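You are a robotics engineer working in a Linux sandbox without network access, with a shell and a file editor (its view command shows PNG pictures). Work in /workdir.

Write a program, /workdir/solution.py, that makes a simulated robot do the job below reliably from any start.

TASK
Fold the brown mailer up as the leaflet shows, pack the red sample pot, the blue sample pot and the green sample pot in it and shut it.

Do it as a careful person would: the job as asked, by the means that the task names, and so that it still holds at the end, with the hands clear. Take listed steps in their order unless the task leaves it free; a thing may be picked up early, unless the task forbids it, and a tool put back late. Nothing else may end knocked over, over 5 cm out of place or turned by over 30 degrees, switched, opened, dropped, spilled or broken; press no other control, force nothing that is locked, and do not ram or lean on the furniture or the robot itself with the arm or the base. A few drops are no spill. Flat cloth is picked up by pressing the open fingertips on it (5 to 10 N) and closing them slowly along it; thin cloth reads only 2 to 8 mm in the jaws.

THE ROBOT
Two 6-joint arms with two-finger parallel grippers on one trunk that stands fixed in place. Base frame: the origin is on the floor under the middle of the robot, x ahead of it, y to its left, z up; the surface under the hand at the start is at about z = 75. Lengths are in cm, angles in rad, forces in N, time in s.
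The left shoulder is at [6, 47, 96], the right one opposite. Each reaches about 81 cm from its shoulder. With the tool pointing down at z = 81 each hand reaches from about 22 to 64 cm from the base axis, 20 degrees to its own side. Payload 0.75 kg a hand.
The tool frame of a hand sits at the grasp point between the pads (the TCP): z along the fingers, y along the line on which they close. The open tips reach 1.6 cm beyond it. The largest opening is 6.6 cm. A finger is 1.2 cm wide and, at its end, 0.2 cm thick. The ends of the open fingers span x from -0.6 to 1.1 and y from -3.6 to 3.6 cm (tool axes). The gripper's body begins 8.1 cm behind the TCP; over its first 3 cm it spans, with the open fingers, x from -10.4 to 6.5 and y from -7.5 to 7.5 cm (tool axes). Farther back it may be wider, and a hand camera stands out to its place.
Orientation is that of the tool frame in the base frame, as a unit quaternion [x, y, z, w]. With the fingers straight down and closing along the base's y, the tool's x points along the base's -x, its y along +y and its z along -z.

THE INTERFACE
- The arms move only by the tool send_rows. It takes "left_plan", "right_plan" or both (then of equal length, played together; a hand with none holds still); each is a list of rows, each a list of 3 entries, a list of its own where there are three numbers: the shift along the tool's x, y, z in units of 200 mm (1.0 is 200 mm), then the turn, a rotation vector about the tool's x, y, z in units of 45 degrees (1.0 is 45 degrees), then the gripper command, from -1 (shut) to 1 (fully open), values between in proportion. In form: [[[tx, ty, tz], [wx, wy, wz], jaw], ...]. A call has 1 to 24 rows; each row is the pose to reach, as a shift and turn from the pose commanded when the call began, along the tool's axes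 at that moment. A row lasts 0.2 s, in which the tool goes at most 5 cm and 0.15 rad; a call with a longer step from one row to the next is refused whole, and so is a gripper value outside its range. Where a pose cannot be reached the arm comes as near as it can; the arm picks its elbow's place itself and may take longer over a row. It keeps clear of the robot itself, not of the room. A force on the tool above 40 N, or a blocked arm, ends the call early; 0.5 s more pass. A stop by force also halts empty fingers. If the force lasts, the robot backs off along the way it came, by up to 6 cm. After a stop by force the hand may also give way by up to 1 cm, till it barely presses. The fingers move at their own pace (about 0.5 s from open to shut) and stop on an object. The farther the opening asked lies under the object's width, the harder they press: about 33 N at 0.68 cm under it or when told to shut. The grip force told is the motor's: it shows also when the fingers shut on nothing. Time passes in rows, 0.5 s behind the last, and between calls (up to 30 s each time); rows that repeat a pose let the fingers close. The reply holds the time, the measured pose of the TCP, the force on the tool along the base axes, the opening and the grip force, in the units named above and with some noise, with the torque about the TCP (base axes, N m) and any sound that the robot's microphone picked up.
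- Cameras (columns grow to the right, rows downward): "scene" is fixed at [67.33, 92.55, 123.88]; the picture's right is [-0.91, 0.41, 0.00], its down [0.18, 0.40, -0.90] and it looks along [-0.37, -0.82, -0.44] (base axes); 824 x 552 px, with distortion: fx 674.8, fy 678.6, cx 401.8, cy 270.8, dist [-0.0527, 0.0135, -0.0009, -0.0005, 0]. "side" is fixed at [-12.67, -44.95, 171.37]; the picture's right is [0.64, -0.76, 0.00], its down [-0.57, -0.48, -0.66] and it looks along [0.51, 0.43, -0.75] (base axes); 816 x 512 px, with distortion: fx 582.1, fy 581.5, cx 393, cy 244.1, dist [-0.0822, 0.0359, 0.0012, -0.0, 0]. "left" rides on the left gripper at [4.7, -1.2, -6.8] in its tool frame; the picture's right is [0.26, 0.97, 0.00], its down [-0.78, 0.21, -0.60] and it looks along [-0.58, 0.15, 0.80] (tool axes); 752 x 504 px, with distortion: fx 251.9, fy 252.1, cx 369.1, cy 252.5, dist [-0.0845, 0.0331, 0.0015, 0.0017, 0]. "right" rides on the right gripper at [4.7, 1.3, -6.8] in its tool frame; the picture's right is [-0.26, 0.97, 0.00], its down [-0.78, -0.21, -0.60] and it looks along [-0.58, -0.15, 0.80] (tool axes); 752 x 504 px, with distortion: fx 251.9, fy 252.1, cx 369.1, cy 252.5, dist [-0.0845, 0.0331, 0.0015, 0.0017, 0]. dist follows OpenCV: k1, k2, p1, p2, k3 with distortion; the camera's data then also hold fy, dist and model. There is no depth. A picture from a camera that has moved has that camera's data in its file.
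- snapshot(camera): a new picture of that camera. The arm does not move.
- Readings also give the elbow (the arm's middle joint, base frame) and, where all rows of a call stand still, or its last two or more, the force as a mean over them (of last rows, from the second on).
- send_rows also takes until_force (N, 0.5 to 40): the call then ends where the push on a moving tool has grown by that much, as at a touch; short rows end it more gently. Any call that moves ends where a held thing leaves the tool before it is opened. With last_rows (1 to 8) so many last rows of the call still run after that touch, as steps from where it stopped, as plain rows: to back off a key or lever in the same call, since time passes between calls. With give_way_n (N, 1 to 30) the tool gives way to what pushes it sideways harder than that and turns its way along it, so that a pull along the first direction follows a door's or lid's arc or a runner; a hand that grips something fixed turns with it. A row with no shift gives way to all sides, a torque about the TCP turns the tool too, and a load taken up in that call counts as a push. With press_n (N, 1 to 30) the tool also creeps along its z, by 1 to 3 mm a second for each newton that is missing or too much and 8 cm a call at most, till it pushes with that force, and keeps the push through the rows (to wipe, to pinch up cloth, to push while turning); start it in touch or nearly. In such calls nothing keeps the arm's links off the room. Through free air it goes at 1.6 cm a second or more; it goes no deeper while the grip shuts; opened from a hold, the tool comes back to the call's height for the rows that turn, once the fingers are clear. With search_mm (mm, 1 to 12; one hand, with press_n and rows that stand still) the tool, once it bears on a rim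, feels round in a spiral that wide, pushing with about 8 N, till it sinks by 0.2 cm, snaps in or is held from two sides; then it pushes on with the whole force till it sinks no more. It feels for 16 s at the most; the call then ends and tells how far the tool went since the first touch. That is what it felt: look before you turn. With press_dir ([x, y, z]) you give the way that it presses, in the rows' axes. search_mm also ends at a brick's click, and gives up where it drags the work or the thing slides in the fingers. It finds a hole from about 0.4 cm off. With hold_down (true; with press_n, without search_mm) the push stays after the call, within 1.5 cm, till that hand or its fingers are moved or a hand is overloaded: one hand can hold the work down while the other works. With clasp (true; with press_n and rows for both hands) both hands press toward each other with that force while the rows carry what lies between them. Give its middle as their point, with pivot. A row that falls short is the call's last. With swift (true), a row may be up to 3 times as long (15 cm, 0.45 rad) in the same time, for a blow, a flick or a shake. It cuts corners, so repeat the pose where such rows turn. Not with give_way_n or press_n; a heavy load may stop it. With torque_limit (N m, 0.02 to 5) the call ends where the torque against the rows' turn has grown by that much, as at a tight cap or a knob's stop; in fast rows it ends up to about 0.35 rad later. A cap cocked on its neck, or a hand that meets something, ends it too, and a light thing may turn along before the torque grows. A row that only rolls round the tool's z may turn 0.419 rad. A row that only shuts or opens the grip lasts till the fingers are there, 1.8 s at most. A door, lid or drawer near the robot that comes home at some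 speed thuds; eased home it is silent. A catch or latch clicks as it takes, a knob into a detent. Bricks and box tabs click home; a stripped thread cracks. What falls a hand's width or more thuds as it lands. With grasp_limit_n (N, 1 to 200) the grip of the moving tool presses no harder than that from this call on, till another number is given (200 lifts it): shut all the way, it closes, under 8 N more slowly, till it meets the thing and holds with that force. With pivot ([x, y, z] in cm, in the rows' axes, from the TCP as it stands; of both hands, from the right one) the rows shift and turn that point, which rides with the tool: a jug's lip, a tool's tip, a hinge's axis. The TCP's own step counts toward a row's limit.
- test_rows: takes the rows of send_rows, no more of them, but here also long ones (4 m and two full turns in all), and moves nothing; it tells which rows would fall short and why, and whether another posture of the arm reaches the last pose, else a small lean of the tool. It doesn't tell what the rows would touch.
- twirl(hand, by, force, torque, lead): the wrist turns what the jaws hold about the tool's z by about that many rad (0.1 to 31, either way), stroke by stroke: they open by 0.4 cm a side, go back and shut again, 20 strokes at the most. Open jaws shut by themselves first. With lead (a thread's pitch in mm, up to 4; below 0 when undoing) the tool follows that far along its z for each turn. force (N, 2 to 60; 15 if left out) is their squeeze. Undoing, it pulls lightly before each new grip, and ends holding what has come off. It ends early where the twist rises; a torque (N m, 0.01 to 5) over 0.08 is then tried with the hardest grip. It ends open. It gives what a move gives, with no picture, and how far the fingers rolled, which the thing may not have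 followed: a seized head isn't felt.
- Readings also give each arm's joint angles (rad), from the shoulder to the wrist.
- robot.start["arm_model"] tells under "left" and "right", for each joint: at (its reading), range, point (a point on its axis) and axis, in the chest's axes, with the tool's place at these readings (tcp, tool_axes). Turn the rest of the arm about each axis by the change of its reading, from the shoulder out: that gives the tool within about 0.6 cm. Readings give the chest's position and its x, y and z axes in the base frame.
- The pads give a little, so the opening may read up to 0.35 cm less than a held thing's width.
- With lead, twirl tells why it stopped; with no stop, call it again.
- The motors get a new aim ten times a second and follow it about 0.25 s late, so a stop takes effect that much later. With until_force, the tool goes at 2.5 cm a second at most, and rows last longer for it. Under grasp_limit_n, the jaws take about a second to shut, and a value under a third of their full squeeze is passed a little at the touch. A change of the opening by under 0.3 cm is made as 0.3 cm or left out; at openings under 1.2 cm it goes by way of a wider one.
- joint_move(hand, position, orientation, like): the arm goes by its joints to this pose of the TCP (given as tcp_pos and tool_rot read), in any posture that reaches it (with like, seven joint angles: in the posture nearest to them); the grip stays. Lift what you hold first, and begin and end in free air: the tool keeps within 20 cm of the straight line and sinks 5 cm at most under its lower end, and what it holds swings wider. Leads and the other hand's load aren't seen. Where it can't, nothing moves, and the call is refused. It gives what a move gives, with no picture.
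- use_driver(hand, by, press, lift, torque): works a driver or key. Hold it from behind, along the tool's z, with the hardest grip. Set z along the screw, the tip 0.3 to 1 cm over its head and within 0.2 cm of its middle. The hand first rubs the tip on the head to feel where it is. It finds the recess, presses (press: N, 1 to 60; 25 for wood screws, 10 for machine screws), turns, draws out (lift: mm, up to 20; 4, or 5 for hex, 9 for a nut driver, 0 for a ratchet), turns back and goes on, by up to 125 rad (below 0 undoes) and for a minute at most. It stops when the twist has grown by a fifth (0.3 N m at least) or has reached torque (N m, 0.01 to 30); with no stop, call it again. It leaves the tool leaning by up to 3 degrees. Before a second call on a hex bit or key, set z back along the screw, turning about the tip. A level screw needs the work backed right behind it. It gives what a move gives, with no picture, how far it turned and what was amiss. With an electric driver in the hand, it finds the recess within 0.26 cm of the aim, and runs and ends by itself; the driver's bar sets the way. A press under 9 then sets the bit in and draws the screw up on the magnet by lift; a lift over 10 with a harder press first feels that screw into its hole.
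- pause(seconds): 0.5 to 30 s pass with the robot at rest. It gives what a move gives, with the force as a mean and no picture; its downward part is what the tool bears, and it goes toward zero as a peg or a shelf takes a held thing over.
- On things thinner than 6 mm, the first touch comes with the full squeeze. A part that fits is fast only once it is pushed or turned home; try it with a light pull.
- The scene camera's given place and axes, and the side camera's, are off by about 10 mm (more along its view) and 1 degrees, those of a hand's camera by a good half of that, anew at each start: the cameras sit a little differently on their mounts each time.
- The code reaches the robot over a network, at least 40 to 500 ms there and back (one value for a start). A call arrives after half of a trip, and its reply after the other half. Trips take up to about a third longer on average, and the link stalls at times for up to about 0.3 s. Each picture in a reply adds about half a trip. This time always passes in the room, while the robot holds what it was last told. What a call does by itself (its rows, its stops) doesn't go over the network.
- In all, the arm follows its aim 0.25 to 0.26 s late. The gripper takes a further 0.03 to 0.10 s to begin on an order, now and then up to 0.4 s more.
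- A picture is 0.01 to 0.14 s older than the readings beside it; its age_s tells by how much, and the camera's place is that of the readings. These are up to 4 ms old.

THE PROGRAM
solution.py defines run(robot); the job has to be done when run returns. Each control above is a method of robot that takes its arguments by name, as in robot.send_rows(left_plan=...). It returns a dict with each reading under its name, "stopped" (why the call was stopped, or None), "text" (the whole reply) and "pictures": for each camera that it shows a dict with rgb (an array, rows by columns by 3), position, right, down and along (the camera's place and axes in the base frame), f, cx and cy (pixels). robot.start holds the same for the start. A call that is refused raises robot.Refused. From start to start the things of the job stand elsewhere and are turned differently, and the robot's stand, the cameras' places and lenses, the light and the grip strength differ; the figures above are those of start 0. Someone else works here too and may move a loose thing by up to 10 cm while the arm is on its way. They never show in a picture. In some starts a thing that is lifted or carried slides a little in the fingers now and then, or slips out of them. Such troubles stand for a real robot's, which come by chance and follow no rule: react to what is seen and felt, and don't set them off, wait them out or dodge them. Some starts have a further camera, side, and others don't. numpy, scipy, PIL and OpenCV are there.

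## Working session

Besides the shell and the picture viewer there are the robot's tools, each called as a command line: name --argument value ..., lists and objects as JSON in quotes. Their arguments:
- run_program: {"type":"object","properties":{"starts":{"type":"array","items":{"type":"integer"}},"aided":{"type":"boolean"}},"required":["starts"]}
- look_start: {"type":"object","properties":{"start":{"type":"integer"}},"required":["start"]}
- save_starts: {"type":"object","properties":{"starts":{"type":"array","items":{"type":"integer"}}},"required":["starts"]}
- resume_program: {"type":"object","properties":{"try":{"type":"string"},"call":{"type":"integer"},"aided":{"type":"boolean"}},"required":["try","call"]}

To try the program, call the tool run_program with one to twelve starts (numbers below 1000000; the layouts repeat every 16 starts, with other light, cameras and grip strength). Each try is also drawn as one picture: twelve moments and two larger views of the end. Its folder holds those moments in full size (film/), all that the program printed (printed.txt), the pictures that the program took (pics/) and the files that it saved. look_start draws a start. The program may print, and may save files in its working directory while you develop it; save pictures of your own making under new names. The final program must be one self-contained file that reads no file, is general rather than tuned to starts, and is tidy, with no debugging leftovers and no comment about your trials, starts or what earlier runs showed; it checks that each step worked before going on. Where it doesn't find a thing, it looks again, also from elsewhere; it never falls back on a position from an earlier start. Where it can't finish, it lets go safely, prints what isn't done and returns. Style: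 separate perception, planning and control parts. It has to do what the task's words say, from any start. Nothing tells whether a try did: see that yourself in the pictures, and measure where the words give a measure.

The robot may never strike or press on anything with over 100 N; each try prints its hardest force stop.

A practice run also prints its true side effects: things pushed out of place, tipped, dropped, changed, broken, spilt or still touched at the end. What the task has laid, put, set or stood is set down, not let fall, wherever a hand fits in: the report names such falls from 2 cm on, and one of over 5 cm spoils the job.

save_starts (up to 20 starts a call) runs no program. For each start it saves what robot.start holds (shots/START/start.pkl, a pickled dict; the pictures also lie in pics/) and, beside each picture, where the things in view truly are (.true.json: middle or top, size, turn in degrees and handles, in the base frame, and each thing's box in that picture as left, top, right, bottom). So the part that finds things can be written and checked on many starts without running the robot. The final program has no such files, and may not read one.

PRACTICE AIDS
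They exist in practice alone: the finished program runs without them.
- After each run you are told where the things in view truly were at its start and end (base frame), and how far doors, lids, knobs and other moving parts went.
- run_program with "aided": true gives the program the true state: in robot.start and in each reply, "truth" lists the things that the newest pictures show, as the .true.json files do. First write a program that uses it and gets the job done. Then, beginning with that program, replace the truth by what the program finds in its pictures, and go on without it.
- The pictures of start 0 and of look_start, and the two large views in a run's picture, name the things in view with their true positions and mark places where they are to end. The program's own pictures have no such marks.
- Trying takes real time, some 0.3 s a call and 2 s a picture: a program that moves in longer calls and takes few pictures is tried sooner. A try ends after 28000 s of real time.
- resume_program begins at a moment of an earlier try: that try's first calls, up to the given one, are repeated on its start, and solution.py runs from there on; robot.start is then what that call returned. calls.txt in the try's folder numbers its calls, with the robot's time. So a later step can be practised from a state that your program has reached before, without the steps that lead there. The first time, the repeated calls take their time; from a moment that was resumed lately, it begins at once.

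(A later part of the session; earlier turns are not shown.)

View /workdir/dev/pots079_hand2.png

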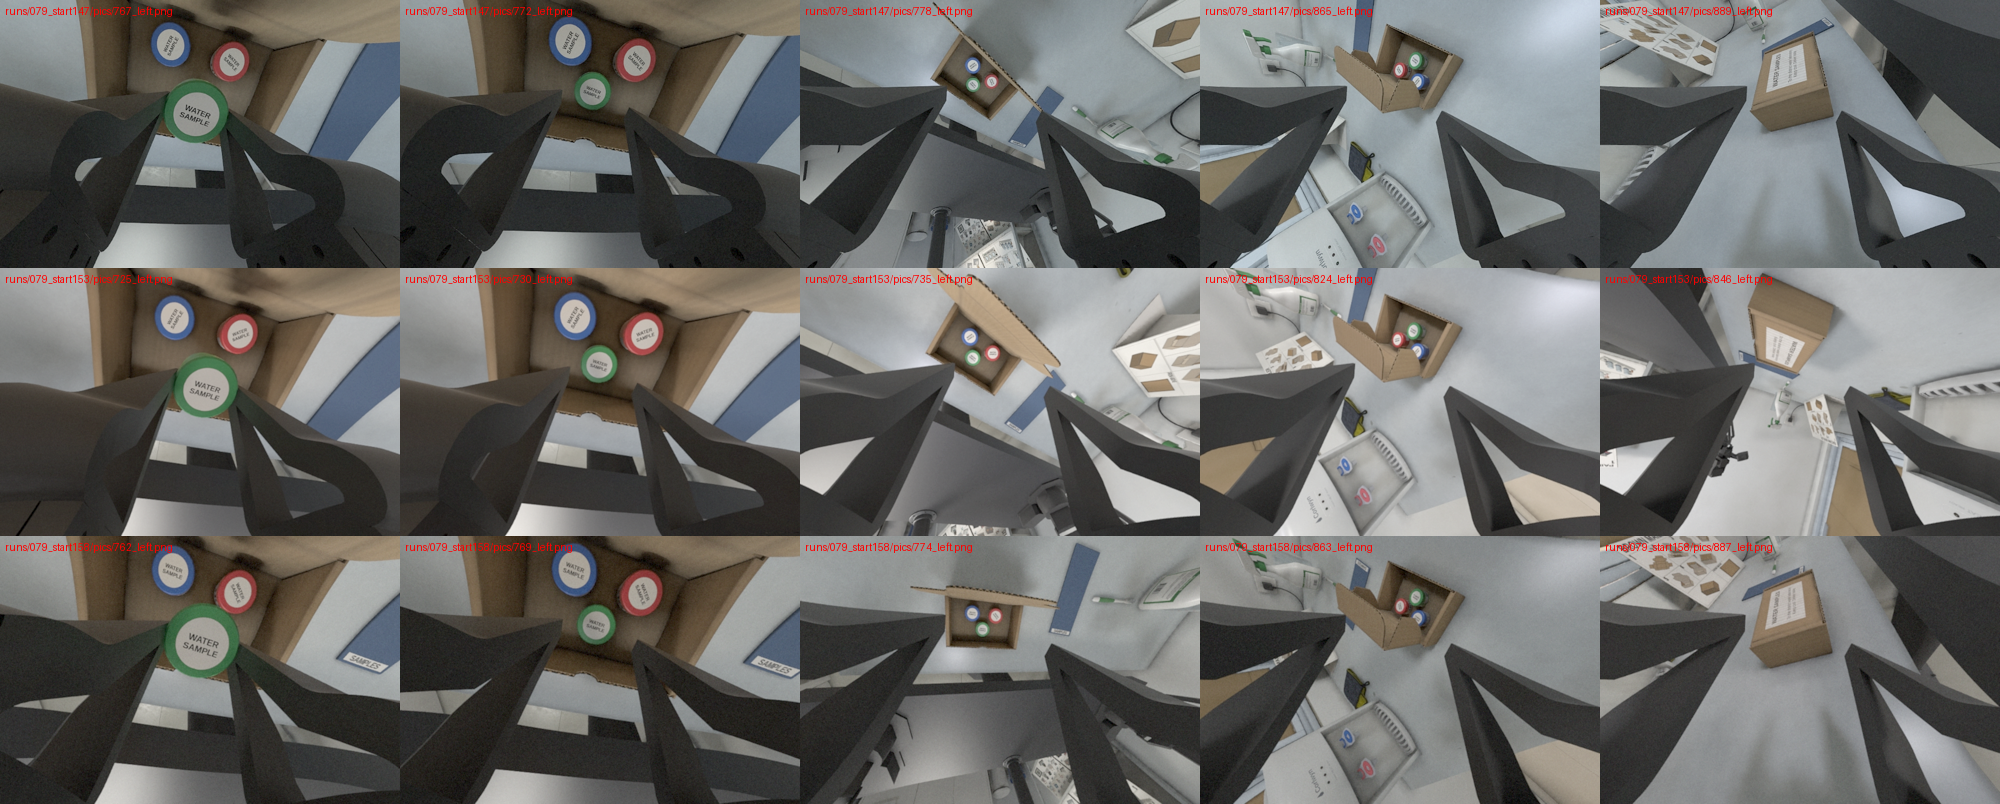

